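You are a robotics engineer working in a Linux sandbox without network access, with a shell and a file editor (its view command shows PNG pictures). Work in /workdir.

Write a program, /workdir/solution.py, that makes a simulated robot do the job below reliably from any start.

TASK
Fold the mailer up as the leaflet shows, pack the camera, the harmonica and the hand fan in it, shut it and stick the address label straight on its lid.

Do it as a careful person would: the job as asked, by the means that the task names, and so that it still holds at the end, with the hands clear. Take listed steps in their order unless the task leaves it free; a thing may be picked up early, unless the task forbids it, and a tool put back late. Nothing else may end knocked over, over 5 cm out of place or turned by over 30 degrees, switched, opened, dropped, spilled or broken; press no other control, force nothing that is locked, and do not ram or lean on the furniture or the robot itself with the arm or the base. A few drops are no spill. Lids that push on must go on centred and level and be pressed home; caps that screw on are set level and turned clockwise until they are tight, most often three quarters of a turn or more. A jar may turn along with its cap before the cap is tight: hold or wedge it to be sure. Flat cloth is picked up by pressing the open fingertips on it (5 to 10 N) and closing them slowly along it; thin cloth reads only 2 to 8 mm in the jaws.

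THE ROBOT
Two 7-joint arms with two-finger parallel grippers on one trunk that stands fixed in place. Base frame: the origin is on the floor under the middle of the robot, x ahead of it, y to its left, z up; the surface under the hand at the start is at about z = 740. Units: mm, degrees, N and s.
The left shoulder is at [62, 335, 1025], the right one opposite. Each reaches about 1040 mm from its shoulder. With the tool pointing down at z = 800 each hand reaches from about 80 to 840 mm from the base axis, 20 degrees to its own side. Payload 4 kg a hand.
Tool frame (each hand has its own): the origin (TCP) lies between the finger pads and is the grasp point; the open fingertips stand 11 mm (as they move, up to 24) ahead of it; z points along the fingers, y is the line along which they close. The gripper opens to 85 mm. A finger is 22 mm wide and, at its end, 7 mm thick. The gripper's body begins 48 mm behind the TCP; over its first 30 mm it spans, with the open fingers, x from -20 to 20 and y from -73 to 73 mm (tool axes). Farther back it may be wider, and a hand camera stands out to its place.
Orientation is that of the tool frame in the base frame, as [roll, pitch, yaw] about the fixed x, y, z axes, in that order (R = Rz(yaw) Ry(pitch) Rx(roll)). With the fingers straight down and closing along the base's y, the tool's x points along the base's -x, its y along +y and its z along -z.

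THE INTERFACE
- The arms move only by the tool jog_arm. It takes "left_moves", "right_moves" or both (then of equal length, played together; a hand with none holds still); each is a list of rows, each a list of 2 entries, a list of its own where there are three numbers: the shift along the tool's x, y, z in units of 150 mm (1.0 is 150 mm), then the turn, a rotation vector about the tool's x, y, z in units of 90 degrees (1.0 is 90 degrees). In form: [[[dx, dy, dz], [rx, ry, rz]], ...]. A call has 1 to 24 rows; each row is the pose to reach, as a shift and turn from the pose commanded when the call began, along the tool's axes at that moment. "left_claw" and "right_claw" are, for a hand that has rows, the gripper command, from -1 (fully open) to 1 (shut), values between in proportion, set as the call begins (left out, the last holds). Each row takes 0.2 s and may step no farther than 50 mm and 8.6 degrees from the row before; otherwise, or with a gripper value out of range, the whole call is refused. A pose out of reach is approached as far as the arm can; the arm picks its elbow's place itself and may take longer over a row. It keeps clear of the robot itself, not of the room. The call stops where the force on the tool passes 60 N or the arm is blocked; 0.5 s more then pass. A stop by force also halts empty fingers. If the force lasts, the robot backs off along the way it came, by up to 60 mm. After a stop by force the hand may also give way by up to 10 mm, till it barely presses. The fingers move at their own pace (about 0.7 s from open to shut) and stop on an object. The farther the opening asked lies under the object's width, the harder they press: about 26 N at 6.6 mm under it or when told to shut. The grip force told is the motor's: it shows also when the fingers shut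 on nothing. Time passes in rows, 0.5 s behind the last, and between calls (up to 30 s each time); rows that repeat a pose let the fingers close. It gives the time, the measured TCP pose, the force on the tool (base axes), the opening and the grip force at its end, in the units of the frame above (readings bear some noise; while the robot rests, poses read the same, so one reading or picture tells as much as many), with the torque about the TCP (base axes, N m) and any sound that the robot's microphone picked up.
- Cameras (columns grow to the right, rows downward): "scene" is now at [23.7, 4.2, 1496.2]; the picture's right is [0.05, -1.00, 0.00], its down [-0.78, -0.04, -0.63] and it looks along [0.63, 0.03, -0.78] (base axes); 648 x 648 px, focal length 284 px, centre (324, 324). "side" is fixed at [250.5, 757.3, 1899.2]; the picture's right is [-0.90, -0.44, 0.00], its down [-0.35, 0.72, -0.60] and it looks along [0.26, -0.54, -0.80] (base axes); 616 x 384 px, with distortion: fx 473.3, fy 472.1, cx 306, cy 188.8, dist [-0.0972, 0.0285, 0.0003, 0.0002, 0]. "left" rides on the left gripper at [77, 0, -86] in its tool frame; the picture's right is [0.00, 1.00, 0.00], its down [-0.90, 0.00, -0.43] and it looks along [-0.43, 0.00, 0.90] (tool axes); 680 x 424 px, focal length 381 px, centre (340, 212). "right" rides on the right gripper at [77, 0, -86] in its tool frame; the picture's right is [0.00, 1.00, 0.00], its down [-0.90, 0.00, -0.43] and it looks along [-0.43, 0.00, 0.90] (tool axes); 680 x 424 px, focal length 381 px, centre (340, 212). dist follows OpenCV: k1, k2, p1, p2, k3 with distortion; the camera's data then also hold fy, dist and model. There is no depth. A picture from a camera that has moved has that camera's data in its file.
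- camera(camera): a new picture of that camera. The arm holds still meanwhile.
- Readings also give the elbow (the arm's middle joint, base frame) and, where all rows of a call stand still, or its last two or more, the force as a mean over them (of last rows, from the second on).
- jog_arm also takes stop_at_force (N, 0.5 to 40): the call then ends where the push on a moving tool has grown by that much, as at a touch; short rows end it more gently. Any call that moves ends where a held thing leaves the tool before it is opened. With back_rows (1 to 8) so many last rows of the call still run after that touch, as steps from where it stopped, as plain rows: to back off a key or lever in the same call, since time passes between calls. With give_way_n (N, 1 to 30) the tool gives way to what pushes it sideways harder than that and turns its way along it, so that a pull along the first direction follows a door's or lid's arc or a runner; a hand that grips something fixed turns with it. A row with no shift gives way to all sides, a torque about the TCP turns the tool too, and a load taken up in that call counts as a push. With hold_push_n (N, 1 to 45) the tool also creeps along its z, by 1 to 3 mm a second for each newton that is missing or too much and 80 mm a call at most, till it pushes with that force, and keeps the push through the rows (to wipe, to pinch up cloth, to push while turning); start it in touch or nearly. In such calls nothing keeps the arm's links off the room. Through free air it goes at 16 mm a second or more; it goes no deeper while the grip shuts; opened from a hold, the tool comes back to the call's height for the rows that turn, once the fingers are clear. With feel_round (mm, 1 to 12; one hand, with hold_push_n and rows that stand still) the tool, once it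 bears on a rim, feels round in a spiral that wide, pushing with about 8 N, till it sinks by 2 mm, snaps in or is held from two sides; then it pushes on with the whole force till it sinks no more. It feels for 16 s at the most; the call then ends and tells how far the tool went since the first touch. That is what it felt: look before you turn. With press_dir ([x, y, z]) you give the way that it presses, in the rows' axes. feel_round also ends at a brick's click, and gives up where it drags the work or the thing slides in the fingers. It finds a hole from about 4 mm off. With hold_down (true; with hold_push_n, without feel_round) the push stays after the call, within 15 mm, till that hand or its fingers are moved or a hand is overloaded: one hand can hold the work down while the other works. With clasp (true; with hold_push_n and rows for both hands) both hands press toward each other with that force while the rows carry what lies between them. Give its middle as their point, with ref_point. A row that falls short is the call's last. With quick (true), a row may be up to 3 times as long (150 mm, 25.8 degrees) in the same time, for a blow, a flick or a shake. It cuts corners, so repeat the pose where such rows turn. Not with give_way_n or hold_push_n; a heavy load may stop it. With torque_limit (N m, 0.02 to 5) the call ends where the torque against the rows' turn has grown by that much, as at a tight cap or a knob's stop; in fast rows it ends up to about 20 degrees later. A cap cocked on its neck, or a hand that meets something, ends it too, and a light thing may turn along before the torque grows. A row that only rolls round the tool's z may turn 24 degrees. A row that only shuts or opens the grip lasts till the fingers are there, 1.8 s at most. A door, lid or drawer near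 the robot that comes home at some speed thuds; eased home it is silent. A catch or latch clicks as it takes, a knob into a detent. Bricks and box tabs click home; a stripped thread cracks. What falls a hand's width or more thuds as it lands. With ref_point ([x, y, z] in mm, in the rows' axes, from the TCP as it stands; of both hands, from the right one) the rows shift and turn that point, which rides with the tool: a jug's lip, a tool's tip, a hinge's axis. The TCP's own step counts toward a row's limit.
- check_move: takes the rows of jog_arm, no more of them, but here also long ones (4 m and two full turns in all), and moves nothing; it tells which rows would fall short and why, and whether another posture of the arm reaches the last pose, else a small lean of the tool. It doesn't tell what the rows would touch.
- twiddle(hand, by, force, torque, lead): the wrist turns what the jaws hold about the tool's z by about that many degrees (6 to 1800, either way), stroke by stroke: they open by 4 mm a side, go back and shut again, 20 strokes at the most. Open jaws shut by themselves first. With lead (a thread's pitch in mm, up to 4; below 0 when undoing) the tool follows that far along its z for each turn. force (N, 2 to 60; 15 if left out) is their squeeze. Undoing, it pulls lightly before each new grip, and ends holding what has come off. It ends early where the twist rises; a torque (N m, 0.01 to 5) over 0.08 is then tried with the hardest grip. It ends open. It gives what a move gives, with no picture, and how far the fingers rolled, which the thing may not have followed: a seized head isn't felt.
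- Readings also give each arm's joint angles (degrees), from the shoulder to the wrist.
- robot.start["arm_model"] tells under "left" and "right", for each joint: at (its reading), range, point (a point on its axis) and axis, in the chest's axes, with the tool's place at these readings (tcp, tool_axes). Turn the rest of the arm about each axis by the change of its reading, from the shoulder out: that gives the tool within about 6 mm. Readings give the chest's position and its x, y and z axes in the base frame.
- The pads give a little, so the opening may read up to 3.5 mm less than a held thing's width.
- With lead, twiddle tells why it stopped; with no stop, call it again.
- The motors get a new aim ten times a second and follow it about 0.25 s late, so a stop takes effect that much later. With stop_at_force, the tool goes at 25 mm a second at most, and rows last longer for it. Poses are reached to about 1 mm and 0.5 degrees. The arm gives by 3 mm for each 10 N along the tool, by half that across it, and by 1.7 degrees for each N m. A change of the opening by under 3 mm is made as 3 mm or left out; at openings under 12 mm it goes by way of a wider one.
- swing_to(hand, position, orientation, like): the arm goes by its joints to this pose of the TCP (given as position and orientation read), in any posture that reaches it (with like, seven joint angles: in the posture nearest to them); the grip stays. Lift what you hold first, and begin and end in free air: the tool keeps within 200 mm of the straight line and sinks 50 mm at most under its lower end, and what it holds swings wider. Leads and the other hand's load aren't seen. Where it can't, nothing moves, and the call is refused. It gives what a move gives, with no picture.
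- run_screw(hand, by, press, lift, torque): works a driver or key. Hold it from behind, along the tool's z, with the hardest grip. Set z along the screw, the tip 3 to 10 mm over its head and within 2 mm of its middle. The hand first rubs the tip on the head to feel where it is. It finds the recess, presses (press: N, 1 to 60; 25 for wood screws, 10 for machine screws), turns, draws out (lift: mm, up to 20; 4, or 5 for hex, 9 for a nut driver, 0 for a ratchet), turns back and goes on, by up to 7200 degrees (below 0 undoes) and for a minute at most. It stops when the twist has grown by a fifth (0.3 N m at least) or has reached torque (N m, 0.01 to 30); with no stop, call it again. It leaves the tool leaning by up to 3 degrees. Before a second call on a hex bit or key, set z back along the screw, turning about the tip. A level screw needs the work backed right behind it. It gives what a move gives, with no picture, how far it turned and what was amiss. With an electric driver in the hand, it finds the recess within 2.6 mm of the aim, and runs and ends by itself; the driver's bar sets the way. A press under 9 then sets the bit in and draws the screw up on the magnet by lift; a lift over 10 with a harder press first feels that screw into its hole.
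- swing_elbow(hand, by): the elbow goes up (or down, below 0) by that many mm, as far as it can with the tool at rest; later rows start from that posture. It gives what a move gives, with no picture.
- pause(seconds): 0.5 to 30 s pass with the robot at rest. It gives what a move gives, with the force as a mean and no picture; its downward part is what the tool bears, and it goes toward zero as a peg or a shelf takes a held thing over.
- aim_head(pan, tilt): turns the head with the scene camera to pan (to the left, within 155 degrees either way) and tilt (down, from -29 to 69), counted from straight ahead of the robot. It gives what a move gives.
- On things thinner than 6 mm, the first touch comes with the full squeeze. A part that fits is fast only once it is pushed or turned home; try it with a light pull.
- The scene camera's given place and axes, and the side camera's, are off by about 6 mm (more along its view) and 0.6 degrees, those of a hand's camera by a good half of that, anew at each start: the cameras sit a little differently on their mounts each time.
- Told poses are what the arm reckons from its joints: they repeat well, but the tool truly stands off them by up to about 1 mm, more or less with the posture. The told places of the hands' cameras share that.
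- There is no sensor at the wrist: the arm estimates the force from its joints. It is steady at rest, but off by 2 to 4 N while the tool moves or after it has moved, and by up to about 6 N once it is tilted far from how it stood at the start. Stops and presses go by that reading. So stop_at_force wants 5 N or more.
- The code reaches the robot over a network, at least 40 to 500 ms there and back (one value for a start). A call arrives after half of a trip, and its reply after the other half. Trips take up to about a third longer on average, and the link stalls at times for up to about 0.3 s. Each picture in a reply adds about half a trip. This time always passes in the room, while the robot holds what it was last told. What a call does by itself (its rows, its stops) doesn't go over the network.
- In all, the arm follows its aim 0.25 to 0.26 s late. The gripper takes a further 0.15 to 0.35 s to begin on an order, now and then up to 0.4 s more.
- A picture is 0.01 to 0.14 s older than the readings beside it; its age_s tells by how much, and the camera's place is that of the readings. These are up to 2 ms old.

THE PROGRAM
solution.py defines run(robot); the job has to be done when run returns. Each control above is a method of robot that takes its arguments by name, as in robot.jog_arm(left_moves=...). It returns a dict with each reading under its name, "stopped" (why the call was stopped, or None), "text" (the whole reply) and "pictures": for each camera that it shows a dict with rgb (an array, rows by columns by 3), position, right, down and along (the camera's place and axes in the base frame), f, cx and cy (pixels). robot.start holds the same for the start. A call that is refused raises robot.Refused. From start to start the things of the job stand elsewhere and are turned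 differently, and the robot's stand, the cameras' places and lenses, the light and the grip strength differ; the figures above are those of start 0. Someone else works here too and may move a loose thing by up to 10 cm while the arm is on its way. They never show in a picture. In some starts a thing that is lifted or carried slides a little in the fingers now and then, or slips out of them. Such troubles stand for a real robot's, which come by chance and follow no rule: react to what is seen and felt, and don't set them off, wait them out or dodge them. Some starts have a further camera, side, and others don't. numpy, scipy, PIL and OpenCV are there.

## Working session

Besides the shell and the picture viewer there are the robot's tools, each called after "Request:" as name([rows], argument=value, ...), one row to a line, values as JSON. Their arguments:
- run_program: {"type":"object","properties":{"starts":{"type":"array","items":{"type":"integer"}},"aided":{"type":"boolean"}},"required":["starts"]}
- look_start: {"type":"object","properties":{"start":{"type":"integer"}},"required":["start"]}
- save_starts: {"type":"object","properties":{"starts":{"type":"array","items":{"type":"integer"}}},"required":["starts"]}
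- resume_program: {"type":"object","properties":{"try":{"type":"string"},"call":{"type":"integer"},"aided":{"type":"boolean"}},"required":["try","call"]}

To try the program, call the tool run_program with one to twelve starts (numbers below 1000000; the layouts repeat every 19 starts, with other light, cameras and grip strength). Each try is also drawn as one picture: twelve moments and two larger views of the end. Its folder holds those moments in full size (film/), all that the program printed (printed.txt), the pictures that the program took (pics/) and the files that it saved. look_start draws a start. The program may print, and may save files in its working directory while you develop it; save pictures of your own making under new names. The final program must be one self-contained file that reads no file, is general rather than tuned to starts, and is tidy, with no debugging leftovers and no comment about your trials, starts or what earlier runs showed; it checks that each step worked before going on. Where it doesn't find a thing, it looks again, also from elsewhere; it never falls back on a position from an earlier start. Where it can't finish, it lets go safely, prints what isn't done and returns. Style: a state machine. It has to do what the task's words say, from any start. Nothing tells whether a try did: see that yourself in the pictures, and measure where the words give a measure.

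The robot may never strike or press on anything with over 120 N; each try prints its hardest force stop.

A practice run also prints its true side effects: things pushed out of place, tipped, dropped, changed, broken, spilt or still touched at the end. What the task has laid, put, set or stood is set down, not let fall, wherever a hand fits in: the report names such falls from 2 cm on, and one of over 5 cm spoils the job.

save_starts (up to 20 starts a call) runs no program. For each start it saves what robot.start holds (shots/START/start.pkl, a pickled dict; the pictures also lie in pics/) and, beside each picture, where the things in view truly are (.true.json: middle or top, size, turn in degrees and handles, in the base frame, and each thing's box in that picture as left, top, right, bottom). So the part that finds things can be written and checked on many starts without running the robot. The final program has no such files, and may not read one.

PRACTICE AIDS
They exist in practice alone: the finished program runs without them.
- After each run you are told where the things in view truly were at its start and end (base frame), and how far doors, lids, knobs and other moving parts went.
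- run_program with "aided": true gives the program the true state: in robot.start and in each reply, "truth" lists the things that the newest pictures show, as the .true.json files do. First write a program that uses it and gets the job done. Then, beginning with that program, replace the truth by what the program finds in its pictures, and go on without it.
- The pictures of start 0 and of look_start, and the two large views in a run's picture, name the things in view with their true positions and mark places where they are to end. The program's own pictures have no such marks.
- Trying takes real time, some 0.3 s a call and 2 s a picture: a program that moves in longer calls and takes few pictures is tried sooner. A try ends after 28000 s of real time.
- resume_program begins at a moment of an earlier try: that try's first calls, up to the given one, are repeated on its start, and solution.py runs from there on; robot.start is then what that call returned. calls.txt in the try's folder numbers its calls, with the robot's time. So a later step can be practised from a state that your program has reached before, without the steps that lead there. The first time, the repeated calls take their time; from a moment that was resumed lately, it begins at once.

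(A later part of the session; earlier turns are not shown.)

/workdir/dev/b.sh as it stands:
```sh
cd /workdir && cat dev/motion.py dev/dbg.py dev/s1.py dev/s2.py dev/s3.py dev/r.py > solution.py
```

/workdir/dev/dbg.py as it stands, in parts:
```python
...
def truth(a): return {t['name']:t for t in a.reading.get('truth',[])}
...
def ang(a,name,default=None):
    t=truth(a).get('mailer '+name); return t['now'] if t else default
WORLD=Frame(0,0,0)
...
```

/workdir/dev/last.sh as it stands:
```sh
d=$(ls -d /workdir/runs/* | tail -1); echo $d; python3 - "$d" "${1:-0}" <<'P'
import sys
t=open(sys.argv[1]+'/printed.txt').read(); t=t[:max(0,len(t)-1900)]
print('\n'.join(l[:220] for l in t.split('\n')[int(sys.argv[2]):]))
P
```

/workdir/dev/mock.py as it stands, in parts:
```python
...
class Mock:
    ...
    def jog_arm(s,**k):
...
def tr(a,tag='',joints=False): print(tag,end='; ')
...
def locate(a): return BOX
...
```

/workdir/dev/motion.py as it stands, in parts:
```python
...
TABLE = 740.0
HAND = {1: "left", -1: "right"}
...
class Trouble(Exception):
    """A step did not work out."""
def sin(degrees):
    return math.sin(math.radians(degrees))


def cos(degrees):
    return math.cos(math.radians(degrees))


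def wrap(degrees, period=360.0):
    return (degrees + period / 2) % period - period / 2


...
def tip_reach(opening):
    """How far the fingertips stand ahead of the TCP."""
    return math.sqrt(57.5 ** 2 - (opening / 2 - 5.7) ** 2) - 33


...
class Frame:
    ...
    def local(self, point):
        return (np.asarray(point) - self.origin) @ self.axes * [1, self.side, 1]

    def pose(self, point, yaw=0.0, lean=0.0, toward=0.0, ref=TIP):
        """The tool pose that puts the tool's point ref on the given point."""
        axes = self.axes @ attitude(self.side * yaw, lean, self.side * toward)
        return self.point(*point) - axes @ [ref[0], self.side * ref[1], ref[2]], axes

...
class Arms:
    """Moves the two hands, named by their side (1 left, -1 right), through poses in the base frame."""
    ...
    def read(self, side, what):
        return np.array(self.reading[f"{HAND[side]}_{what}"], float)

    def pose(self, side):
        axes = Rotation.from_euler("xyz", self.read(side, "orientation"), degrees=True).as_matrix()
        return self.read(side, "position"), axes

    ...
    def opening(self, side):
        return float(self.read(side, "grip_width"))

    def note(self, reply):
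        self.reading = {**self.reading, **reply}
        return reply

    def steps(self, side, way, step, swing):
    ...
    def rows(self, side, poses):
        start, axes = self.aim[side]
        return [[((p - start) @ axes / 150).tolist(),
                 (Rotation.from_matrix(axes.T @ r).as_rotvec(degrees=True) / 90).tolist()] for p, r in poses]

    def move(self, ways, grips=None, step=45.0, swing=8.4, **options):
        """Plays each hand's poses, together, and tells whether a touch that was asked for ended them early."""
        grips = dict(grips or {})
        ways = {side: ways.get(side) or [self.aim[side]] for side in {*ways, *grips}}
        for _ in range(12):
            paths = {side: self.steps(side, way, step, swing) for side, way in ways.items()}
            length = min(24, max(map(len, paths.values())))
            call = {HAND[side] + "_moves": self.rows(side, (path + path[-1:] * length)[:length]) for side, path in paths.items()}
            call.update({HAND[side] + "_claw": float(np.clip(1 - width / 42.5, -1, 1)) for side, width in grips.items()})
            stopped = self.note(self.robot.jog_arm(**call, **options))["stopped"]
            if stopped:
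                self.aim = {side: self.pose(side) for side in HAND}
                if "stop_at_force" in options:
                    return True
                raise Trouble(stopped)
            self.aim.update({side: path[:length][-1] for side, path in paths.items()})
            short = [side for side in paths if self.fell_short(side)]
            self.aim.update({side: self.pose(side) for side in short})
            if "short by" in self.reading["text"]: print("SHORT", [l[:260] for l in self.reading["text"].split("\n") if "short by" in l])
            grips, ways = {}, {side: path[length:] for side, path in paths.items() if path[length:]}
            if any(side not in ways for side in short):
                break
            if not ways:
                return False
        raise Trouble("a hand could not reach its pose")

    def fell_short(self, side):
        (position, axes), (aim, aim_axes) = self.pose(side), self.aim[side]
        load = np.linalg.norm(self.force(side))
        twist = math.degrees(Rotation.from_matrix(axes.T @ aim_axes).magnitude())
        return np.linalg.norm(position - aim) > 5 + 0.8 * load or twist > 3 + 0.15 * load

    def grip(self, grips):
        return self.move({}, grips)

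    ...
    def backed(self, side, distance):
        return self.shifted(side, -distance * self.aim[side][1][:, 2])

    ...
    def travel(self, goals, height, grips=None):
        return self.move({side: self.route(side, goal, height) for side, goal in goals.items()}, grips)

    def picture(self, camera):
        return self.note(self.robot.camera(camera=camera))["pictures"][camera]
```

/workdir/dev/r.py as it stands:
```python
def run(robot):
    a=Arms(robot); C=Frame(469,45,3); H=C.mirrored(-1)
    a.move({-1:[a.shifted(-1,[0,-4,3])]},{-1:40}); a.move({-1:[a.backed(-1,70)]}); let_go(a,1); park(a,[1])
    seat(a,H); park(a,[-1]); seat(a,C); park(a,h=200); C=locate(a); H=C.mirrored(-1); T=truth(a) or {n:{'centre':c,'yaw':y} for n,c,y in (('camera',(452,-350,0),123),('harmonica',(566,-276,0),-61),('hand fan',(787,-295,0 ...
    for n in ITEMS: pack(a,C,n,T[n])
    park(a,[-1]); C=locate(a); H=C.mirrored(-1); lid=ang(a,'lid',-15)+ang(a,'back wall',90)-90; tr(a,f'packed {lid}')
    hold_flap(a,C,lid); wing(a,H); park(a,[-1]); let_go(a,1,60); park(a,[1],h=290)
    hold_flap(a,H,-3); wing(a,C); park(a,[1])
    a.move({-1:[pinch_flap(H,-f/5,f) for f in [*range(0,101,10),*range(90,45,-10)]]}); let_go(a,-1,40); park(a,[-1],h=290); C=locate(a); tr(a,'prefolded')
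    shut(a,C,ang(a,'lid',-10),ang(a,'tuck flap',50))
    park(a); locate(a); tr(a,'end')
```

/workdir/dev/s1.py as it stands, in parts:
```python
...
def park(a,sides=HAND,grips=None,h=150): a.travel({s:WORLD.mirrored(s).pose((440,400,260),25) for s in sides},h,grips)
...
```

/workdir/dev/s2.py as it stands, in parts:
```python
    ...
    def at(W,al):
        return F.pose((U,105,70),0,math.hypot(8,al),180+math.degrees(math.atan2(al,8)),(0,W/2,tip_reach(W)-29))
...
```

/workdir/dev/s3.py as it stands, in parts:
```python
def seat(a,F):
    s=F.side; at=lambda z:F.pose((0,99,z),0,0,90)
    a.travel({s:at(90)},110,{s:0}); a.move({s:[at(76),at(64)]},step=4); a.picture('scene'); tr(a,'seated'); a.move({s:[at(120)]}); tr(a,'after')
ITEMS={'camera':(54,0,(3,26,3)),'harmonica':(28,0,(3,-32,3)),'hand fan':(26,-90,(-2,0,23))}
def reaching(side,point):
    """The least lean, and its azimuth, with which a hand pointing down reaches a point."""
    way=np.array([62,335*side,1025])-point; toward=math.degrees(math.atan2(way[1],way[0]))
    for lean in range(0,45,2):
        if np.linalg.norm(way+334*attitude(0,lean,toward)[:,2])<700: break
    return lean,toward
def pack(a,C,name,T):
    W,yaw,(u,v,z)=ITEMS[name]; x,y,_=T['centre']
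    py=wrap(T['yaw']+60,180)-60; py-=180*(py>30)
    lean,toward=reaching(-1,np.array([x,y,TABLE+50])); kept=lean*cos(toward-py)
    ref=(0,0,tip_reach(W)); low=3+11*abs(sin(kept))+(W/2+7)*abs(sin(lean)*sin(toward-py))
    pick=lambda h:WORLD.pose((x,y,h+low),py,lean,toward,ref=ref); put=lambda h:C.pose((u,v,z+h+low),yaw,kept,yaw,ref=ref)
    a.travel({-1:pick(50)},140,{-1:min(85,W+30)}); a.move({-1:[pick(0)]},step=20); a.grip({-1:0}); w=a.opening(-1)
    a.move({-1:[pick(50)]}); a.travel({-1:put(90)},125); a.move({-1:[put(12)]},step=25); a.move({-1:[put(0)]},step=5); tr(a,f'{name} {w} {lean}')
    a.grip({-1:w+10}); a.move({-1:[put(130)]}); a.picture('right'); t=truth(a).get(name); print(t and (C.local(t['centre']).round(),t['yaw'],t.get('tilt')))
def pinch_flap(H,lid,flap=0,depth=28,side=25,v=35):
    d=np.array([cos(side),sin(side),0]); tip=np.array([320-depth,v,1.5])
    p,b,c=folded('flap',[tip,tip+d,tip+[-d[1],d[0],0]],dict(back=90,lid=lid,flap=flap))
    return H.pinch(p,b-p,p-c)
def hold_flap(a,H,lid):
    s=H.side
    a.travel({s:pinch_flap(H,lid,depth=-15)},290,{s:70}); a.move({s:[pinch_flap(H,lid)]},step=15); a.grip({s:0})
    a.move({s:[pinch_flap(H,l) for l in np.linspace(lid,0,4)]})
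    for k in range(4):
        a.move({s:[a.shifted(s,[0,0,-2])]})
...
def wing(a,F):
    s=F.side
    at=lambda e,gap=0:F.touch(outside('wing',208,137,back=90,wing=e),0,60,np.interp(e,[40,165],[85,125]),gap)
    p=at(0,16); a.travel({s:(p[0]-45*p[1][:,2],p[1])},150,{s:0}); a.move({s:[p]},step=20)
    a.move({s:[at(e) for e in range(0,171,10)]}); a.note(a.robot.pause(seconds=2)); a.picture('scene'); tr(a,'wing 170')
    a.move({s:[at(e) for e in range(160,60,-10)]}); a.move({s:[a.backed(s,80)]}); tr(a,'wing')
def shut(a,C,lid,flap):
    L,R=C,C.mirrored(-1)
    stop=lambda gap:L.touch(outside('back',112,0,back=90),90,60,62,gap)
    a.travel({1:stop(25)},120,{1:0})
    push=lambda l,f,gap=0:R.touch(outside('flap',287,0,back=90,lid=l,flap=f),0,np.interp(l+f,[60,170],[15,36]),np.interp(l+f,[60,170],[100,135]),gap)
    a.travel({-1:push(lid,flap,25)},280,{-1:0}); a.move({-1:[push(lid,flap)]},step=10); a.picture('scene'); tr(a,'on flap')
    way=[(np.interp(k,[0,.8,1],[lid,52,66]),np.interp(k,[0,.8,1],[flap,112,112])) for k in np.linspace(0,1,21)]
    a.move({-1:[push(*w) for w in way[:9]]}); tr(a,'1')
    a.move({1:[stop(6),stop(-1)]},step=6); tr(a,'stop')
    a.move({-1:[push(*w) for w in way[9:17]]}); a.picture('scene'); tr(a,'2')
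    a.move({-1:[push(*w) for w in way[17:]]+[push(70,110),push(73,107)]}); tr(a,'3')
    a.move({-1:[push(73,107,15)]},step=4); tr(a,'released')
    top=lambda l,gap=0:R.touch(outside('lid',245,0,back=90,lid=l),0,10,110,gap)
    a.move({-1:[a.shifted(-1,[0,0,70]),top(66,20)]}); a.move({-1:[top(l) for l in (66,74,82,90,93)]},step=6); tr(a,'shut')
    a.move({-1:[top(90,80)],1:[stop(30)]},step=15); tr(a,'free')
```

```bash
cd /workdir; python3 - <<'P'
s=open('dev/motion.py').read()
old=s[s.index("        for _ in range(12):\n            paths"):s.index("    def fell_short")]
new='''        shortfalls = 0
        while ways:
            paths = {side: self.steps(side, way, step, swing) for side, way in ways.items()}
            length = min(24, max(map(len, paths.values())))
            call = {HAND[side] + "_moves": self.rows(side, (path + path[-1:] * length)[:length]) for side, path in paths.items()}
            call.update({HAND[side] + "_claw": float(np.clip(1 - width / 42.5, -1, 1)) for side, width in grips.items()})
            stopped = self.note(self.robot.jog_arm(**call, **options))["stopped"]
            if stopped:
                self.aim = {side: self.pose(side) for side in HAND}
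                if "stop_at_force" in options:
                    return True
                raise Trouble(stopped)
            self.aim.update({side: path[:length][-1] for side, path in paths.items()})
            short = [side for side in paths if self.fell_short(side)]
            self.aim.update({side: self.pose(side) for side in short})
            if short: print("SHORT", short, [l[:260] for l in self.reading["text"].split("\\n") if "short by" in l])
            shortfalls += bool(short)
            if shortfalls > 3:
                raise Trouble("a hand could not reach its pose")
            grips = {}
            ways = {side: path[length:] or path[-1:] for side, path in paths.items() if path[length:] or side in short}
        return False

'''
open('dev/motion.py','w').write(s.replace(old,new))
P
sh dev/b.sh
```

```text
(no output)
```

Request:
resume_program(try="040_start18", call=169, aided=true)

```text
start 18: the program crashed; ended at 438 s after 60 calls; force stops 0; side effects: return box flap is still touched; hand fan was let fall 3 cm into its place; picture: runs/042_start18/film.png
truly, at the start (base frame, mm): mailer middle [478.0, 45.0, 741.0], turned -92.0 degrees; camera middle [452.0, -350.0, 750.0], turned 123.0 degrees; mailer inside top [482.0, 45.0, 743.0], turned -92.0 degrees; harmonica middle [566.0, -276.0, 749.0], turned -61.0 degrees; hand fan middle [787.0, -295.0, 748.0], turned 117.0 degrees; address label middle [469.0, 398.0, 815.0], turned -85.0 degrees; mailer left wall top middle [485.0, 220.0, 741.0], turned to 0.0 degrees (shut 90.0, open 0.0); mailer left outer wall middle [484.0, 183.0, 741.0], turned to 0.0 degrees (shut 90.0, open 0.0); mailer left inner wall middle [487.0, 258.0, 741.0], turned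 to 0.0 degrees (shut 90.0, open 0.0); mailer right inner wall middle [470.0, -168.0, 741.0], turned to 0.0 degrees (shut 90.0, open 0.0); mailer left back ear middle [580.0, 170.0, 741.0], turned to 0.0 degrees (shut 90.0, open 0.0); mailer right wall top middle [471.0, -131.0, 741.0], turned to 0.0 degrees (shut 90.0, open 0.0); mailer left front ear middle [386.0, 177.0, 741.0], turned to -0.0 degrees (shut 90.0, open 0.0); label feeder middle [507.0, 401.0, 777.0], turned -85.0 degrees; mailer right outer wall middle [473.0, -93.0, 741.0], turned to 0.0 degrees (shut 90.0, open 0.0); mailer back wall middle [577.0, 41.0, 741.0], turned to -0.0 degrees (shut 90.0, open 0.0)
truly, at the end (base frame, mm): mailer middle [501.0, 41.0, 741.0], turned -63.0 degrees; camera middle [504.0, -405.0, 750.0], turned 124.0 degrees; mailer inside top [504.0, 43.0, 743.0], turned -63.0 degrees; harmonica middle [512.0, 10.0, 752.0], turned 23.0 degrees; hand fan middle [471.0, 39.0, 765.0], turned 112.0 degrees; address label middle [469.0, 398.0, 815.0], turned -86.0 degrees; mailer tuck flap middle [561.0, 72.0, 966.0], turned to 2.6 degrees (shut 90.0, open 0.0); mailer right lid wing middle [610.0, -35.0, 874.0], turned to 7.1 degrees (shut 90.0, open 0.0); mailer lid middle [559.0, 71.0, 873.0], turned to -3.5 degrees (shut 90.0, open 0.0); mailer left lid wing middle [506.0, 176.0, 874.0], turned to -1.3 degrees (shut 90.0, open 0.0); mailer right wall top middle [546.0, -48.0, 811.0], turned to 88.3 degrees (shut 90.0, open 0.0); mailer right outer wall middle [548.0, -51.0, 776.0], turned to 89.6 degrees (shut 90.0, open 0.0); mailer left wall top middle [455.0, 130.0, 811.0], turned to 89.4 degrees (shut 90.0, open 0.0); mailer right inner wall middle [545.0, -45.0, 777.0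], turned to 91.1 degrees (shut 90.0, open 0.0); mailer back wall middle [557.0, 70.0, 776.0], turned to 91.0 degrees (shut 90.0, open 0.0); mailer left back ear middle [486.0, 146.0, 774.0], turned to 89.6 degrees (shut 90.0, open 0.0)
truly, parts that move: mailer left wall top turns from 90 (shut) to 0 (open) degrees: 0 at the start, 0 to 90.1 on the way, 89.4 at the end; mailer left outer wall turns from 90 (shut) to 0 (open) degrees: 0 at the start, 0 to 90.4 on the way, 89.6 at the end; mailer left inner wall turns from 90 (shut) to 0 (open) degrees: 0 at the start, 0 to 100.8 on the way, 90 at the end; mailer right inner wall turns from 90 (shut) to 0 (open) degrees: 0 at the start, 0 to 99.6 on the way, 91.1 at the end; mailer left back ear turns from 90 (shut) to 0 (open) degrees: 0 at the start, 0 to 89.6 on the way, 89.6 at the end; mailer right wall top turns from 90 (shut) to 0 (open) degrees: 0 at the start, 0 to 88.7 on the way, 88.3 at the end; mailer left front ear turns from 90 (shut) to 0 (open) degrees: -0 at the start, -0 to 90 on the way, 89.6 at the end; mailer right outer wall turns from 90 (shut) to 0 (open) degrees: 0 at the start, 0 to 90.4 on the way, 89.6 at the end
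l=90 lid=-12 FL[-1,0,-2] FR[-1,-1,1]
camera 0.0 0 t376 Lfear=90 Lin=97 Lout=90 Ltop=83 M[468,45,741]y3t0 Rfear=90 Rin=91 Rout=90 bwall=89 fwall=90 lid=-12 FL[0,1,0] FR[-3,0,3]
(array([  12., -451.,   10.]), 124.0, 0)
harmonica 28.0 0 t394 Lfear=90 Lin=97 Lout=90 M[473,45,741]y7t0 Rfear=90 Rin=91 Rout=90 Rtop=88 bwall=89 fwall=90 lid=-12 FL[0,1,-1] FR[-1,0,2]
(array([  2., -32.,  12.]), 3.0, 0)
hand fan 20.0 6 t411 Lfear=90 Lin=90 Lout=90 Ltop=90 M[504,42,741]y27t0 Rfear=90 Rin=91 Rtop=88 bwall=89 fwall=90 lid=-12 FL[0,0,-2] FR[3,2,14]
(array([ 6., -5., 26.]), 112.0, 10)
packed -11.900000000000006 t419 Lfear=90 Lin=90 Lout=90 Ltop=90 M[503,42,741]y27t0 Rfear=90 Rtop=88 lid=-12 FL[0,0,-1] FR[-1,0,2]
flap held 2.8 2 t430 Lfear=90 Lin=90 Lout=90 Ltop=89 M[501,41,741]y27t0 Rtop=88 Rwing=7 bwall=91 lid=-3 tuck=2 FL[-3,3,10] FR[0,1,0]
SHORT [-1] ['right hand out of reach, approached as far as the arm can: row 10 (row 10: joint 7 at its end (1 is at the shoulder); short by 6.0 mm and 1.0 degrees)']
SHORT [-1] ['right hand out of reach, approached as far as the arm can: row 1 (row 1: joint 6, 7 at its end (1 is at the shoulder); short by 21.0 mm and 4.0 degrees)']
SHORT [-1] ['right hand out of reach, approached as far as the arm can: row 1 (row 1: joint 6, 7 at its end (1 is at the shoulder); short by 20.0 mm and 4.0 degrees)']
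SHORT [-1] ['right hand out of reach, approached as far as the arm can: row 1 (row 1: joint 6, 7 at its end (1 is at the shoulder); short by 40.0 mm and 8.0 degrees)']
Traceback (most recent call last):
  File "solution.py", line 462, in run
    hold_flap(a,C,lid); wing(a,H); park(a,[-1]); let_go(a,1,60); park(a,[1],h=290)
                        ~~~~^^^^^
  File "solution.py", line 438, in wing
    p=at(0,16); a.travel({s:(p[0]-45*p[1][:,2],p[1])},150,{s:0}); a.move({s:[p]},step=20)
                ~~~~~~~~^^^^^^^^^^^^^^^^^^^^^^^^^^^^^^^^^^^^^^^^
  File "solution.py", line 211, in travel
    return self.move({side: self.route(side, goal, height) for side, goal in goals.items()}, grips)
           ~~~~~~~~~^^^^^^^^^^^^^^^^^^^^^^^^^^^^^^^^^^^^^^^^^^^^^^^^^^^^^^^^^^^^^^^^^^^^^^^^^^^^^^^
  File "solution.py", line 178, in move
    raise Trouble("a hand could not reach its pose")
<run_path>.Trouble: a hand could not reach its pose
```

View /workdir/runs/042_start18/film.png

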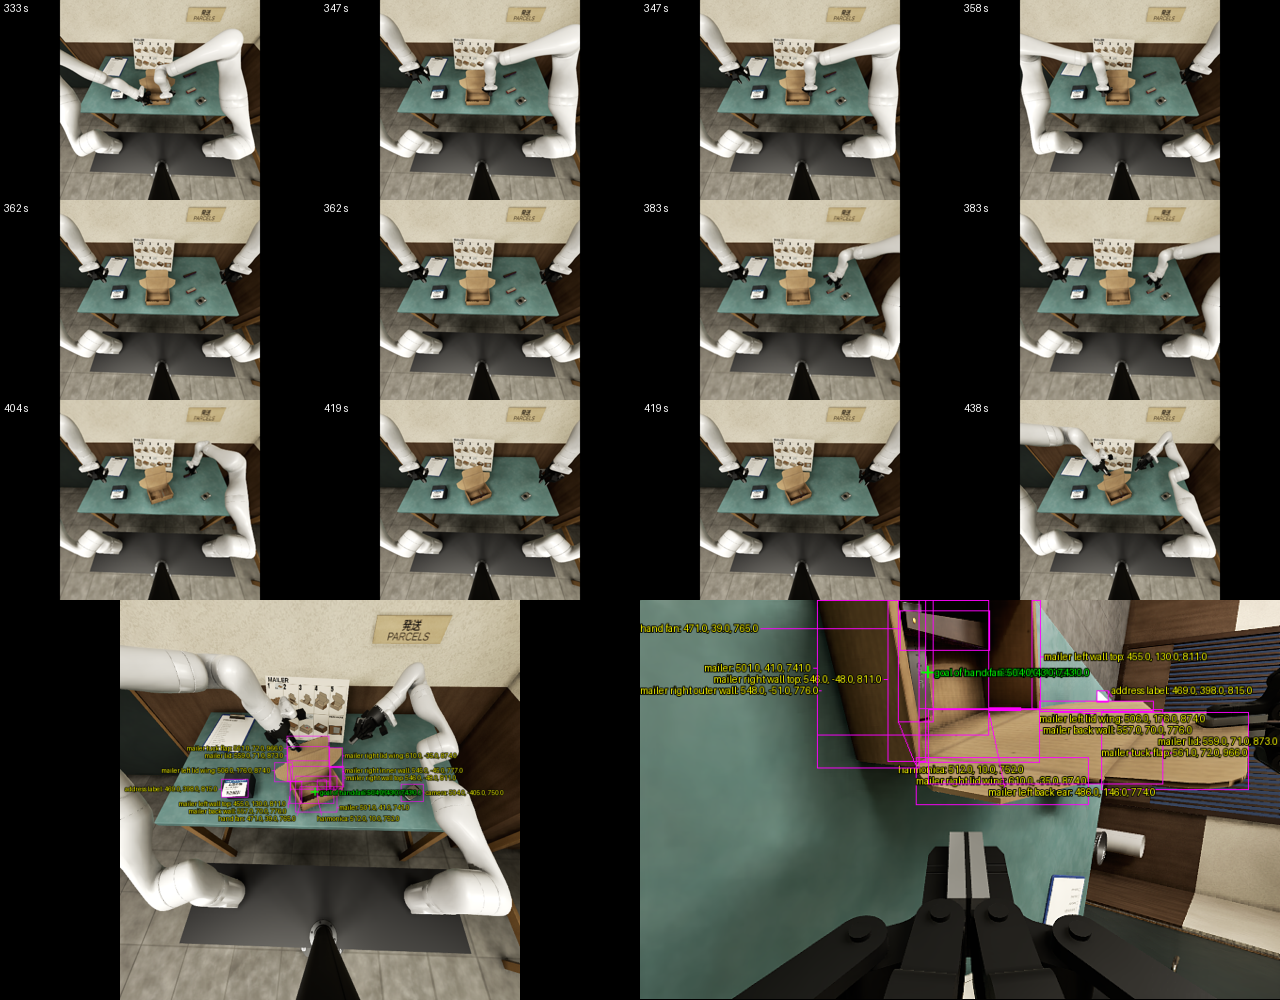

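```bash
cd /workdir; sh dev/last.sh; python3 - <<'P'
import json
n=169
for l in open('runs/042_start18/log.jsonl'):
    r=json.loads(l); n+=1
    if 't' in r and n>183: print(n,r['t'],[int(x) for x in r['right_position']],[int(x) for x in r['right_joint angles']],r['right_grip_width'],[int(x) for x in r['right_contact_force']],[(t['name'][:4],t['centre'],t['yaw']) for t in r.get('truth',[]) if t['name'] in('mailer','camera')])
P
```

```text
/workdir/runs/042_start18
seated t347 Lin=101 Ltop=78 M[468,45,741]y3t0 Rfear=90 Rin=92 Rout=90 Rtop=89 bwall=89 fwall=90 lid=-12 FL[-2,0,-1] FR[-4,0,23]
after t348 Lin=101 Ltop=78 M[468,45,741]y3t0 Rfear=90 Rin=91 Rout=90 Rtop=88 bwall=89 fwall=90 lid=-12 FL[-2,0,-1] FR[0,0,-1] right OFF 4mm 2deg
SHORT [-1] []
seated t358 Lfear=90 Lin=97 Lout=90 Ltop=83 M[468,45,741]y3t0 Rtop=88 bwall=89 fwall=90 lid=-12 FL[-5,2,17] FR[-1,0,1]
after t359 Lfear=90 Lin=97 Lout=90 Ltop=83 M[468,45,741]y3t0 Rtop=88 bwall=89 fwall=90 lid=-12 FL[-1,0,-2] FR[-1,-1,1]
camera 0.0 0 t376 Lfear=90 Lin=97 Lout=90 Ltop=83 M[468,45,741]y3t0 Rfear=90 Rin=91 Rout=90 bwall=89 fwall=90 lid=-12 FL[0,1,0] FR[-3,0,3]
(array([  12., -451.,   10.]), 124.0, 0)
harmonica 28.0 0 t394 Lfear=90 Lin=97 Lout=90 M[473,45,741]y7t0 Rfear=90 Rin=91 Rout=90 Rtop=88 bwall=89 fwall=90 lid=-12 FL[0,1,-1] FR[-1,0,2]
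(array([  2., -32.,  12.]), 3.0, 0)
hand fan 20.0 6 t411 Lfear=90 Lin=90 Lout=90 Ltop=90 M[504,42,741]y27t0 Rfear=90 Rin=91 Rtop=88 bwall=89 fwall=90 lid=-12 FL[0,0,-2] FR[3,2,14]
(array([ 6., -5., 26.]), 112.0, 10)
packed -11.900000000000
184 358.9 [440, -400, 1024] [-53, 21, -58, 95, 18, 73, 145] 0.0 [-1, 0, 1] [('mail', [468.0, 45.0, 741.0], -87.0), ('came', [452.0, -350.0, 750.0], 123.0)]
185 361.6 [440, -399, 1024] [-53, 21, -58, 95, 18, 73, 145] 0.0 [-1, 0, 0] [('mail', [468.0, 45.0, 741.0], -87.0), ('came', [452.0, -350.0, 750.0], 123.0)]
187 365.0 [451, -350, 813] [-27, 36, -35, 114, 32, 39, 94] 84.8 [0, 0, 1] [('mail', [468.0, 45.0, 741.0], -87.0), ('came', [491.0, -391.0, 750.0], 124.0)]
188 366.4 [451, -350, 763] [-23, 42, -28, 116, 38, 31, 90] 84.8 [0, 0, 1] [('mail', [468.0, 45.0, 741.0], -87.0), ('came', [504.0, -405.0, 750.0], 124.0)]
189 368.5 [452, -350, 763] [-23, 42, -28, 116, 38, 31, 89] 0.0 [0, 0, 2] [('mail', [468.0, 45.0, 741.0], -87.0), ('came', [504.0, -405.0, 750.0], 124.0)]
190 369.6 [451, -351, 813] [-27, 36, -34, 114, 33, 38, 94] 0.0 [0, 1, 1] [('mail', [468.0, 45.0, 741.0], -87.0), ('came', [504.0, -405.0, 750.0], 124.0)]
191 373.6 [470, 70, 856] [21, 54, -47, 72, 39, 69, 112] 0.0 [0, 2, 0] [('mail', [468.0, 45.0, 741.0], -87.0), ('came', [504.0, -405.0, 750.0], 124.0)]
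192 375.1 [470, 70, 778] [22, 60, -43, 76, 43, 60, 109] 0.0 [0, 0, 0] [('mail', [468.0, 45.0, 741.0], -87.0), ('came', [504.0, -405.0, 750.0], 124.0)]
193 376.4 [469, 70, 767] [22, 61, -44, 76, 44, 59, 108] 0.0 [-2, 0, 2] [('mail', [468.0, 45.0, 741.0], -87.0), ('came', [504.0, -405.0, 750.0], 124.0)]
194 377.6 [469, 70, 767] [22, 61, -44, 76, 44, 59, 108] 9.9 [-1, 0, 5] [('mail', [468.0, 44.0, 741.0], -87.0), ('came', [504.0, -405.0, 750.0], 124.0)]
195 379.0 [470, 70, 895] [21, 51, -48, 70, 38, 74, 113] 9.9 [0, 0, 0] [('mail', [468.0, 44.0, 741.0], -87.0), ('came', [504.0, -405.0, 750.0], 124.0)]
197 383.3 [566, -276, 817] [-13, 46, -33, 90, 30, 52, 88] 58.4 [0, 0, 1] [('mail', [471.0, 41.0, 741.0], -85.0), ('came', [504.0, -405.0, 750.0], 124.0)]
198 384.6 [566, -276, 767] [-12, 51, -31, 92, 33, 46, 86] 58.4 [0, 0, 1] [('mail', [471.0, 41.0, 741.0], -85.0), ('came', [504.0, -405.0, 750.0], 124.0)]
199 387.3 [566, -275, 767] [-12, 51, -31, 92, 33, 46, 86] 28.0 [0, 0, 0] [('mail', [471.0, 41.0, 741.0], -85.0), ('came', [504.0, -405.0, 750.0], 124.0)]
200 388.4 [565, -276, 816] [-13, 46, -33, 90, 30, 52, 88] 28.0 [-1, 0, 0] [('mail', [471.0, 41.0, 741.0], -85.0), ('came', [504.0, -405.0, 750.0], 124.0)]
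201 391.5 [472, 13, 859] [14, 51, -49, 81, 40, 66, 113] 28.0 [0, 0, 1] [('mail', [473.0, 45.0, 741.0], -83.0), ('came', [504.0, -405.0, 750.0], 124.0)]
202 392.9 [472, 13, 781] [16, 57, -44, 85, 45, 57, 109] 28.0 [0, 0, 0] [('mail', [473.0, 45.0, 741.0], -83.0), ('came', [504.0, -405.0, 750.0], 124.0)]
203 394.2 [473, 13, 770] [16, 57, -44, 85, 45, 56, 109] 28.0 [0, 0, 1] [('mail', [473.0, 45.0, 741.0], -83.0), ('came', [504.0, -405.0, 750.0], 124.0)]
204 395.5 [473, 13, 768] [16, 58, -44, 85, 45, 56, 109] 37.9 [0, 0, 0] [('mail', [473.0, 45.0, 741.0], -83.0), ('came', [504.0, -405.0, 750.0], 124.0)]
205 396.9 [472, 12, 900] [14, 48, -50, 78, 37, 70, 115] 37.9 [0, 1, 1] [('mail', [473.0, 45.0, 741.0], -83.0), ('came', [504.0, -405.0, 750.0], 124.0)]
207 400.9 [785, -295, 819] [-5, 69, -33, 34, 33, 75, 103] 56.0 [0, 0, 1] [('mail', [506.0, 27.0, 741.0], -69.0), ('came', [504.0, -405.0, 750.0], 124.0)]
208 402.2 [784, -296, 770] [-5, 72, -32, 37, 33, 69, 102] 56.0 [0, 0, 0] [('mail', [506.0, 27.0, 741.0], -69.0), ('came', [504.0, -405.0, 750.0], 124.0)]
209 403.7 [784, -295, 769] [-5, 72, -32, 37, 33, 69, 102] 20.0 [0, 0, 1] [('mail', [506.0, 27.0, 741.0], -69.0), ('came', [504.0, -405.0, 750.0], 124.0)]
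210 404.9 [784, -294, 819] [-5, 69, -33, 34, 32, 74, 103] 20.0 [0, 0, 0] [('mail', [506.0, 27.0, 741.0], -69.0), ('came', [504.0, -405.0, 750.0], 124.0)]
211 408.6 [465, 46, 881] [27, 46, -31, 74, 25, 67, 31] 20.0 [-1, 1, 0] [('mail', [504.0, 42.0, 741.0], -63.0), ('came', [504.0, -405.0, 750.0], 124.0)]
212 410.1 [468, 49, 820] [28, 50, -29, 78, 27, 59, 29] 19.6 [-1, -1, 26] [('mail', [504.0, 42.0, 741.0], -63.0), ('came', [504.0, -405.0, 750.0], 124.0)]
213 411.3 [469, 48, 800] [28, 52, -28, 78, 28, 57, 29] 23.2 [2, 2, 13] [('mail', [504.0, 42.0, 741.0], -63.0), ('came', [504.0, -405.0, 750.0], 124.0)]
214 414.0 [469, 47, 797] [28, 52, -28, 78, 28, 57, 29] 30.4 [2, 1, 2] [('mail', [503.0, 42.0, 741.0], -63.0), ('came', [504.0, -405.0, 750.0], 124.0)]
215 415.2 [466, 45, 922] [28, 43, -31, 71, 23, 73, 33] 30.4 [0, 0, 1] [('mail', [503.0, 42.0, 741.0], -63.0), ('came', [504.0, -405.0, 750.0], 124.0)]
217 418.9 [440, -399, 1024] [-56, 24, -66, 95, 23, 75, 141] 30.4 [-1, 0, 2] [('mail', [503.0, 42.0, 741.0], -63.0), ('came', [504.0, -405.0, 750.0], 124.0)]
219 422.8 [440, -400, 1024] [-56, 24, -66, 95, 23, 75, 141] 30.4 [0, 0, 0] [('mail', [503.0, 42.0, 741.0], -63.0), ('came', [504.0, -405.0, 750.0], 124.0)]
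220 424.1 [440, -400, 1024] [-56, 24, -66, 95, 23, 75, 141] 30.4 [0, 0, 0] [('mail', [503.0, 42.0, 741.0], -63.0), ('came', [504.0, -405.0, 750.0], 124.0)]
221 426.0 [440, -399, 1024] [-56, 24, -66, 95, 23, 75, 141] 30.4 [0, 0, 0] [('mail', [503.0, 42.0, 742.0], -63.0), ('came', [504.0, -405.0, 750.0], 124.0)]
222 427.5 [440, -399, 1024] [-56, 24, -66, 95, 23, 75, 141] 30.4 [0, 1, 0] [('mail', [500.0, 41.0, 742.0], -63.0), ('came', [504.0, -405.0, 750.0], 124.0)]
223 428.4 [440, -399, 1025] [-56, 24, -66, 95, 23, 75, 141] 30.4 [0, 1, 0] [('mail', [500.0, 41.0, 742.0], -63.0), ('came', [504.0, -405.0, 750.0], 124.0)]
224 429.2 [440, -400, 1025] [-56, 24, -66, 95, 23, 75, 141] 30.4 [0, 1, 0] [('mail', [501.0, 41.0, 741.0], -63.0), ('came', [504.0, -405.0, 750.0], 124.0)]
225 430.1 [440, -399, 1025] [-56, 24, -66, 95, 23, 75, 141] 30.4 [0, 1, 0] [('mail', [501.0, 41.0, 741.0], -63.0), ('came', [504.0, -405.0, 750.0], 124.0)]
226 434.4 [652, -124, 931] [-4, 86, -115, 14, 60, 114, 175] 0.0 [0, 0, 2] [('mail', [501.0, 41.0, 741.0], -63.0), ('came', [504.0, -405.0, 750.0], 124.0)]
227 435.7 [653, -122, 930] [-3, 87, -131, 13, 75, 116, 174] 0.0 [0, 0, 0] [('mail', [501.0, 41.0, 741.0], -63.0), ('came', [504.0, -405.0, 750.0], 124.0)]
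228 436.7 [653, -119, 929] [-1, 87, -139, 12, 83, 117, 175] 0.0 [-1, -1, 2] [('mail', [501.0, 41.0, 741.0], -63.0), ('came', [504.0, -405.0, 750.0], 124.0)]
229 437.6 [654, -117, 930] [-1, 87, -139, 11, 83, 117, 176] 0.0 [-1, -1, 2] [('mail', [501.0, 41.0, 741.0], -63.0), ('came', [504.0, -405.0, 750.0], 124.0)]
```

```bash
cd /workdir; python3 - <<'P'
s=open('dev/s3.py').read()
old=s[s.index('def pack('):s.index('def pinch_flap')]
new='''def pack(a,C,name,T):
    W,yaw,(u,v,z)=ITEMS[name]
    for k in range(4):
        x,y,_=T['centre']
        py=wrap(T['yaw']+60,180)-60; py-=180*(py>30)
        lean,toward=reaching(-1,np.array([x,y,TABLE+50])); kept=lean*cos(toward-py)
        ref=(0,0,tip_reach(W)); low=3+11*abs(sin(kept))+(W/2+7)*abs(sin(lean)*sin(toward-py))
        pick=lambda h:WORLD.pose((x,y,h+low),py,lean,toward,ref=ref)
        a.travel({-1:pick(60)},100,{-1:min(85,W+30)}); a.picture('right'); N=truth(a).get(name,T)
        if N['centre']==T['centre']: break
        T=N
    put=lambda h,du=0,dv=0:C.pose((u+du,v+dv,z+h+low),yaw,kept,yaw,ref=ref)
    gate=put(105-z,-45,-250-v); over=put(105-z,-20)
    a.move({-1:[pick(0)]},step=20); a.grip({-1:0}); w=a.opening(-1)
    a.move({-1:[pick(50)]}); a.travel({-1:gate},80); a.move({-1:[over,put(80-z)]}); a.move({-1:[put(12)]},step=25); a.move({-1:[put(0)]},step=5); tr(a,f'{name} {w} {lean}')
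    a.grip({-1:w+9}); a.move({-1:[put(80-z),over]}); a.picture('right'); t=truth(a).get(name); print(t and (C.local(t['centre']).round(),t['yaw'],t.get('tilt')))
    a.move({-1:[gate]})
'''
s=s.replace(old,new).replace("(3,26,3)","(3,24,3)").replace("(3,-32,3)","(3,-33,3)").replace("(-2,0,23)","(-8,0,23)").replace("at(76),at(64)","at(76),at(61)")
s=s.replace("wing=e),0,60,","wing=e),25,60,")
open('dev/s3.py','w').write(s)
P
sh dev/b.sh; for y in -7 3 10; do python3 dev/mock.py 469,45,$y | tr '\n' ' '; echo; done
```

```text
seated; after; seated; after; camera 0.0 0; None harmonica 0.0 0; None hand fan 0.0 6; None packed -15; flap held 0.0 3;    !! {'right wrist straight': 3} wing 170;    !! {'right wrist straight': 3} wing; flap held 0.0 3;    !! {'left wrist straight': 3} wing 170;    !! {'left wrist straight': 3} wing;    !! {'right wrist straight': 6}    !! {'right wrist straight': 7}    !! {'right wrist straight': 0} prefolded; on flap; 1; stop;    !! {'right wrist straight': 0} 2;    !! {'right wrist straight': 7} 3; released;    !! {'right wrist straight': 1} shut; free; end; t 157.40000000000003 
seated; after; seated; after; camera 0.0 0; None harmonica 0.0 0; None hand fan 0.0 6; None packed -15; flap held 0.0 3;    !! {'right wrist straight': 2} wing 170;    !! {'right wrist straight': 2} wing; flap held 0.0 3;    !! {'left wrist straight': 2} wing 170;    !! {'left wrist straight': 2} wing;    !! {'right wrist straight': 5}    !! {'right wrist straight': 5}    !! {'right wrist straight': 0}    !! {'right wrist straight': 7} prefolded; on flap; 1; stop; 2; 3; released; shut; free; end; t 158.0 
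seated; after; seated; after; camera 0.0 0; None harmonica 0.0 0; None hand fan 0.0 6; None packed -15; flap held 0.0 3;    !! {'right wrist straight': 3} wing 170;    !! {'right wrist straight': 3} wing; flap held 0.0 3;    !! {'left wrist straight': 2, 'left near': 239} wing 170;    !! {'left near': 239, 'left wrist straight': 2} wing;    !! {'right wrist straight': 2}    !! {'right wrist straight': 2}    !! {'right wrist straight': 3} prefolded; on flap; 1; stop; 2; 3; released; shut; free; end; t 158.99999999999997 
```

Request:
resume_program(try="040_start18", call=169, aided=true)

```text
start 18: the program ran to its end; ended at 541 s after 114 calls; force stops 0; side effects: none; picture: runs/043_start18/film.png
truly, at the start (base frame, mm): mailer middle [478.0, 45.0, 741.0], turned -92.0 degrees; camera middle [452.0, -350.0, 750.0], turned 123.0 degrees; mailer inside top [482.0, 45.0, 743.0], turned -92.0 degrees; harmonica middle [566.0, -276.0, 749.0], turned -61.0 degrees; hand fan middle [787.0, -295.0, 748.0], turned 117.0 degrees; address label middle [469.0, 398.0, 815.0], turned -85.0 degrees; mailer left wall top middle [485.0, 220.0, 741.0], turned to 0.0 degrees (shut 90.0, open 0.0); mailer left outer wall middle [484.0, 183.0, 741.0], turned to 0.0 degrees (shut 90.0, open 0.0); mailer left inner wall middle [487.0, 258.0, 741.0], turned to 0.0 degrees (shut 90.0, open 0.0); mailer right inner wall middle [470.0, -168.0, 741.0], turned to 0.0 degrees (shut 90.0, open 0.0); mailer left back ear middle [580.0, 170.0, 741.0], turned to 0.0 degrees (shut 90.0, open 0.0); mailer right wall top middle [471.0, -131.0, 741.0], turned to 0.0 degrees (shut 90.0, open 0.0); mailer left front ear middle [386.0, 177.0, 741.0], turned to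 -0.0 degrees (shut 90.0, open 0.0); label feeder middle [507.0, 401.0, 777.0], turned -85.0 degrees; mailer right outer wall middle [473.0, -93.0, 741.0], turned to 0.0 degrees (shut 90.0, open 0.0); mailer back wall middle [577.0, 41.0, 741.0], turned to -0.0 degrees (shut 90.0, open 0.0)
truly, at the end (base frame, mm): mailer middle [462.0, -33.0, 741.0], turned -112.0 degrees; camera middle [471.0, -5.0, 753.0], turned 160.0 degrees; mailer inside top [466.0, -34.0, 743.0], turned -112.0 degrees; harmonica middle [450.0, -61.0, 752.0], turned -21.0 degrees; hand fan middle [454.0, -26.0, 771.0], turned 72.0 degrees; address label middle [469.0, 398.0, 815.0], turned -86.0 degrees; label feeder middle [506.0, 401.0, 777.0], turned -86.0 degrees; mailer right lid wing middle [472.0, -134.0, 877.0], turned to 94.9 degrees (shut 90.0, open 0.0); mailer right wall top middle [425.0, -126.0, 811.0], turned to 90.2 degrees (shut 90.0, open 0.0); mailer tuck flap middle [521.0, -57.0, 959.0], turned to 43.6 degrees (shut 90.0, open 0.0); mailer right outer wall middle [424.0, -129.0, 776.0], turned to 89.6 degrees (shut 90.0, open 0.0); mailer right inner wall middle [426.0, -122.0, 776.0], turned to 89.2 degrees (shut 90.0, open 0.0); mailer lid middle [529.0, -60.0, 872.0], turned to -9.1 degrees (shut 90.0, open 0.0); mailer left wall top middle [500.0, 60.0, 811.0], turned to 85.0 degrees (shut 90.0, open 0.0); mailer left lid wing middle [539.0, 33.0, 877.0], turned to 95.0 degrees (shut 90.0, open 0.0); mailer left front ear middle [467.0, 73.0, 775.0], turned to 89.6 degrees (shut 90.0, open 0.0)
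truly, parts that move: mailer left wall top turns from 90 (shut) to 0 (open) degrees: 0 at the start, 0 to 87 on the way, 85 at the end; mailer left outer wall turns from 90 (shut) to 0 (open) degrees: 0 at the start, 0 to 90.4 on the way, 89.6 at the end; mailer left inner wall turns from 90 (shut) to 0 (open) degrees: 0 at the start, 0 to 100.8 on the way, 94.4 at the end; mailer right inner wall turns from 90 (shut) to 0 (open) degrees: 0 at the start, 0 to 99.6 on the way, 89.2 at the end; mailer left back ear turns from 90 (shut) to 0 (open) degrees: 0 at the start, 0 to 0 on the way, 0 at the end; mailer right wall top turns from 90 (shut) to 0 (open) degrees: 0 at the start, 0 to 91.3 on the way, 90.2 at the end; mailer left front ear turns from 90 (shut) to 0 (open) degrees: -0 at the start, -0 to 90 on the way, 89.6 at the end; mailer right outer wall turns from 90 (shut) to 0 (open) degrees: 0 at the start, 0 to 90.4 on the way, 89.6 at the end
=90 Rtop=90 bwall=89 fwall=90 lid=-12 FL[-1,0,-2] FR[-1,1,4]
(array([  2., -33.,  12.]), 3.0, 0)
hand fan 20.0 6 t425 Lfear=90 Lin=93 Lout=90 Ltop=86 M[468,45,741]y3t0 Rin=89 Rout=90 Rtop=90 bwall=89 fwall=90 lid=-12 FL[-2,0,-2] FR[-1,2,1]
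(array([-8., -2., 31.]), 94.0, 1)
packed -11.900000000000006 t433 Lfear=90 Lin=93 Lout=90 Ltop=86 M[468,45,741]y3t0 Rtop=90 Rwing=5 lid=-12 FL[-1,0,-1] FR[-1,0,2]
flap held 3.2 2 t444 Lfear=90 Lin=93 Lout=90 Ltop=86 M[468,44,741]y3t0 Rtop=90 Rwing=5 bwall=91 lid=-2 FL[0,2,9] FR[0,0,0]
wing 170 t455 Ltop=86 M[467,44,741]y3t0 Rbear=90 Rin=89 Rtop=90 Rwing=168 bwall=91 fwall=90 lid=-2 tuck=2 FL[2,1,8] FR[-3,-3,0]
wing t459 Lin=93 Ltop=86 M[467,44,741]y3t0 Rbear=90 Rin=89 Rtop=90 Rwing=95 bwall=91 lid=-2 FL[1,2,9] FR[0,-3,0]
flap held 2.8 1 t477 Ltop=86 M[467,44,741]y3t0 Rbear=90 Rin=89 Rtop=90 Rwing=95 bwall=91 fwall=90 lid=-2 FL[0,0,-1] FR[0,-2,9]
wing 170 t489 Lfear=90 Lin=93 Lout=90 Ltop=86 Lwing=168 M[466,44,741]y3t0 Rwing=95 bwall=91 fwall=90 lid=-3 tuck=3 FL[-5,2,1] FR[1,-2,6]
wing t493 Lfear=90 Lin=93 Lout=90 Ltop=86 Lwing=95 M[466,44,741]y3t0 Rtop=90 Rwing=95 bwall=91 lid=-3 tuck=2 FL[-1,0,-2] FR[-1,-3,7]
prefolded t508 Lfear=90 Lin=93 Lout=90 Ltop=86 Lwing=95 M[480,46,741]y3t0 Rtop=90 Rwing=95 lid=-8 tuck=44 FL[-1,-1,-2] FR[-1,0,2]
on flap t517 Lfear=90 Lin=94 Lout=90 Ltop=86 Lwing=95 M[475,-26,741]y-22t0 Rwing=95 bwall=91 fwall=90 lid=-9 tuck=44 FL[-3,0,-2] FR[-1,1,1]
1 t520 Lfear=90 Lin=94 Lout=90 Ltop=86 Lwing=95 M[475,-26,741]y-22t0 Rwing=95 bwall=91 fwall=90 lid=-9 tuck=44 FL[-3,0,-2] FR[0,-1,1]
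stop t522 Lfear=90 Lin=94 Lout=90 Ltop=85 Lwing=95 M[462,-33,741]y-22t0 Rwing=95 bwall=91 fwall=90 lid=-9 tuck=44 FL[-1,0,1] FR[0,-1,1]
2 t524 Lfear=90 Lin=94 Lout=90 Ltop=85 Lwing=95 M[462,-33,741]y-22t0 Rtop=90 bwall=91 fwall=90 lid=-9 tuck=44 FL[-1,0,1] FR[0,-1,2]
3 t527 Lfear=90 Lin=94 Lout=90 Ltop=85 Lwing=95 M[462,-33,741]y-22t0 Rin=89 Rtop=90 bwall=91 fwall=90 lid=-9 FL[-1,0,1] FR[0,-1,1]
released t528 Lfear=90 Lin=94 Lout=90 Ltop=85 Lwing=95 M[462,-33,741]y-22t0 Rin=89 Rtop=90 bwall=91 fwall=90 lid=-9 FL[-1,0,1] FR[0,-2,2]
shut t535 Lfear=90 Lin=94 Lout=90 Ltop=85 Lwing=95 M[462,-33,741]y-22t0 Rin=89 Rtop=90 bwall=91 fwall=90 lid=-9 FL[-1,0,1] FR[-2,-2,8]
free t537 Lfear=90 Lin=94 Lout=90 Ltop=85 Lwing=95 M[462,-33,741]y-22t0 Rtop=90 bwall=91 fwall=90 lid=-9 tuck=44 FL[-3,1,0] FR[-1,0,0]
end t540 Ltop=85 Lwing=95 M[462,-33,741]y-22t0 Rbear=90 Rin=89 Rout=90 Rtop=90 Rwing=95 lid=-9 tuck=44 FL[0,-1,0] FR[-1,2,1]
```

```bash
cd /workdir; grep -n -E " (50[5-9]|51[0-2])\.[0-9] s" runs/043_start18/calls.txt; python3 - <<'P'
s=open('dev/s3.py').read()
s=s.replace("a.travel({1:stop(25)},120,{1:0})","p=stop(25); a.travel({1:(p[0]-170*p[1][:,2],p[1])},120,{1:0}); a.move({1:[p]})")
open('dev/s3.py','w').write(s)
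P
cp dev/r.py dev/r_pack.py; cat > dev/r.py <<'P'
def run(robot):
    a=Arms(robot); C=locate(a)
    shut(a,C,ang(a,'lid',-8),ang(a,'tuck flap',44))
    a.move({1:[a.backed(1,150)]}); park(a); locate(a); tr(a,'end')
P
sh dev/b.sh; python3 dev/mock.py 480,46,3; cat dev/clear.py
```

```text
267:267 507.8 s jog_arm
268:268 507.9 s camera
269:269 511.9 s jog_arm
on flap; 1; stop; 2; 3; released; shut; free; end; t 29.2
"""hand vs mailer clearance (offline)"""
import numpy as np,math,cv2
exec(open('/workdir/dev/motion.py').read())
OUT={'front':[(-131.5,-100),(-64,-100),(-64,100),(-131.5,100)],'back':[(64,-100),(133,-100),(133,100),(64,100)],
'lid':[(133,-92.4),(257.3,-92.4),(257.3,92.4),(133,92.4)],'flap':[(257.3,-87.5),(305,-87.5),(320,-70),(320,70),(305,87.5),(257.3,87.5)],
'front_ear':[(-67,100),(-131,100),(-128.5,136),(-115,160.3),(-67,160.3)],'back_ear':[(67,100),(131,100),(128.5,136),(115,160.3),(67,160.3)],
'wing':[(135,92.4),(137,101),(149,122),(160,133),(188.5,152.4),(230,152.4),(251,92.4)],
'outer':[(-65.5,103.2),(65.5,103.2),(65.5,172.3),(-65.5,172.3)],'inner':[(-58.4,179.2),(58.4,179.2),(58.4,246.5),(-58.4,246.5)]}
def grid(poly,st=4):
    p=np.array(poly,np.float32); lo,hi=p.min(0),p.max(0)
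    g=[(u,v) for u in np.linspace(lo[0],hi[0],int((hi[0]-lo[0])/st)+2) for v in np.linspace(lo[1],hi[1],int((hi[1]-lo[1])/st)+2) if cv2.pointPolygonTest(p,(float(u),float(v)),True)>-1]
    return np.c_[np.array(g),np.full(len(g),1.5)]
GR={k:grid(v) for k,v in OUT.items()}
def sdf(P,W):
    """approximate signed distance of tool-frame points to the hand"""
    t=tip_reach(W); x,y,z=np.abs(P[:,0]),np.abs(P[:,1]),P[:,2]
    zs=[-78,-64,-48,t-50,t-34,t-18,t]
    hw=np.interp(z,zs,[58+W*.17,62+W*.13,50+W*.27,W/2+32-W/12,W/2+20,W/2+7.3,W/2+7.3]); hx=np.interp(z,zs,[20,20,20,14,13,11,11])
    inner=np.interp(z,[-48.1,-48,t-37.5,t],[-99,4,W/2,W/2])
    def box(*d):
        d=np.array(d); return np.linalg.norm(np.maximum(d,0),axis=0)+np.minimum(d.max(0),0)
    f=box(x-hx,np.maximum((y-hw)*.85,inner-y),np.maximum(z-t,-80-z))
    b=box(np.hypot(x,y)-np.where(z>-140,37,46),np.maximum(z+50,-320-z))
    c=box(np.abs(P[:,0]-77.5)-22.5,y-21,np.abs(z+97.5)-17.5)
    w=box(np.abs(P[:,0]-55)-30,y-45,np.abs(z+175)-25)
    return np.min([f,b,c,w],0)
def clearance(F,pose,W,angles,lim=10,skip=()):
    o={}
    for k,g in GR.items():
        for m in ((1,-1) if k in ('front_ear','back_ear','wing','outer','inner') else (1,)):
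            an=dict(angles) if m==1 else {**angles,**{n[2:]:v for n,v in angles.items() if n.startswith('o_')}}
            Q=folded(k,g,an)*[1,m*F.side,1]@F.axes.T+F.origin
            d=sdf((Q-pose[0])@pose[1],W).min(); n=('' if m==1 else 'o_')+k
            if d<lim and n not in skip: o[n]=round(d)
    return o
```

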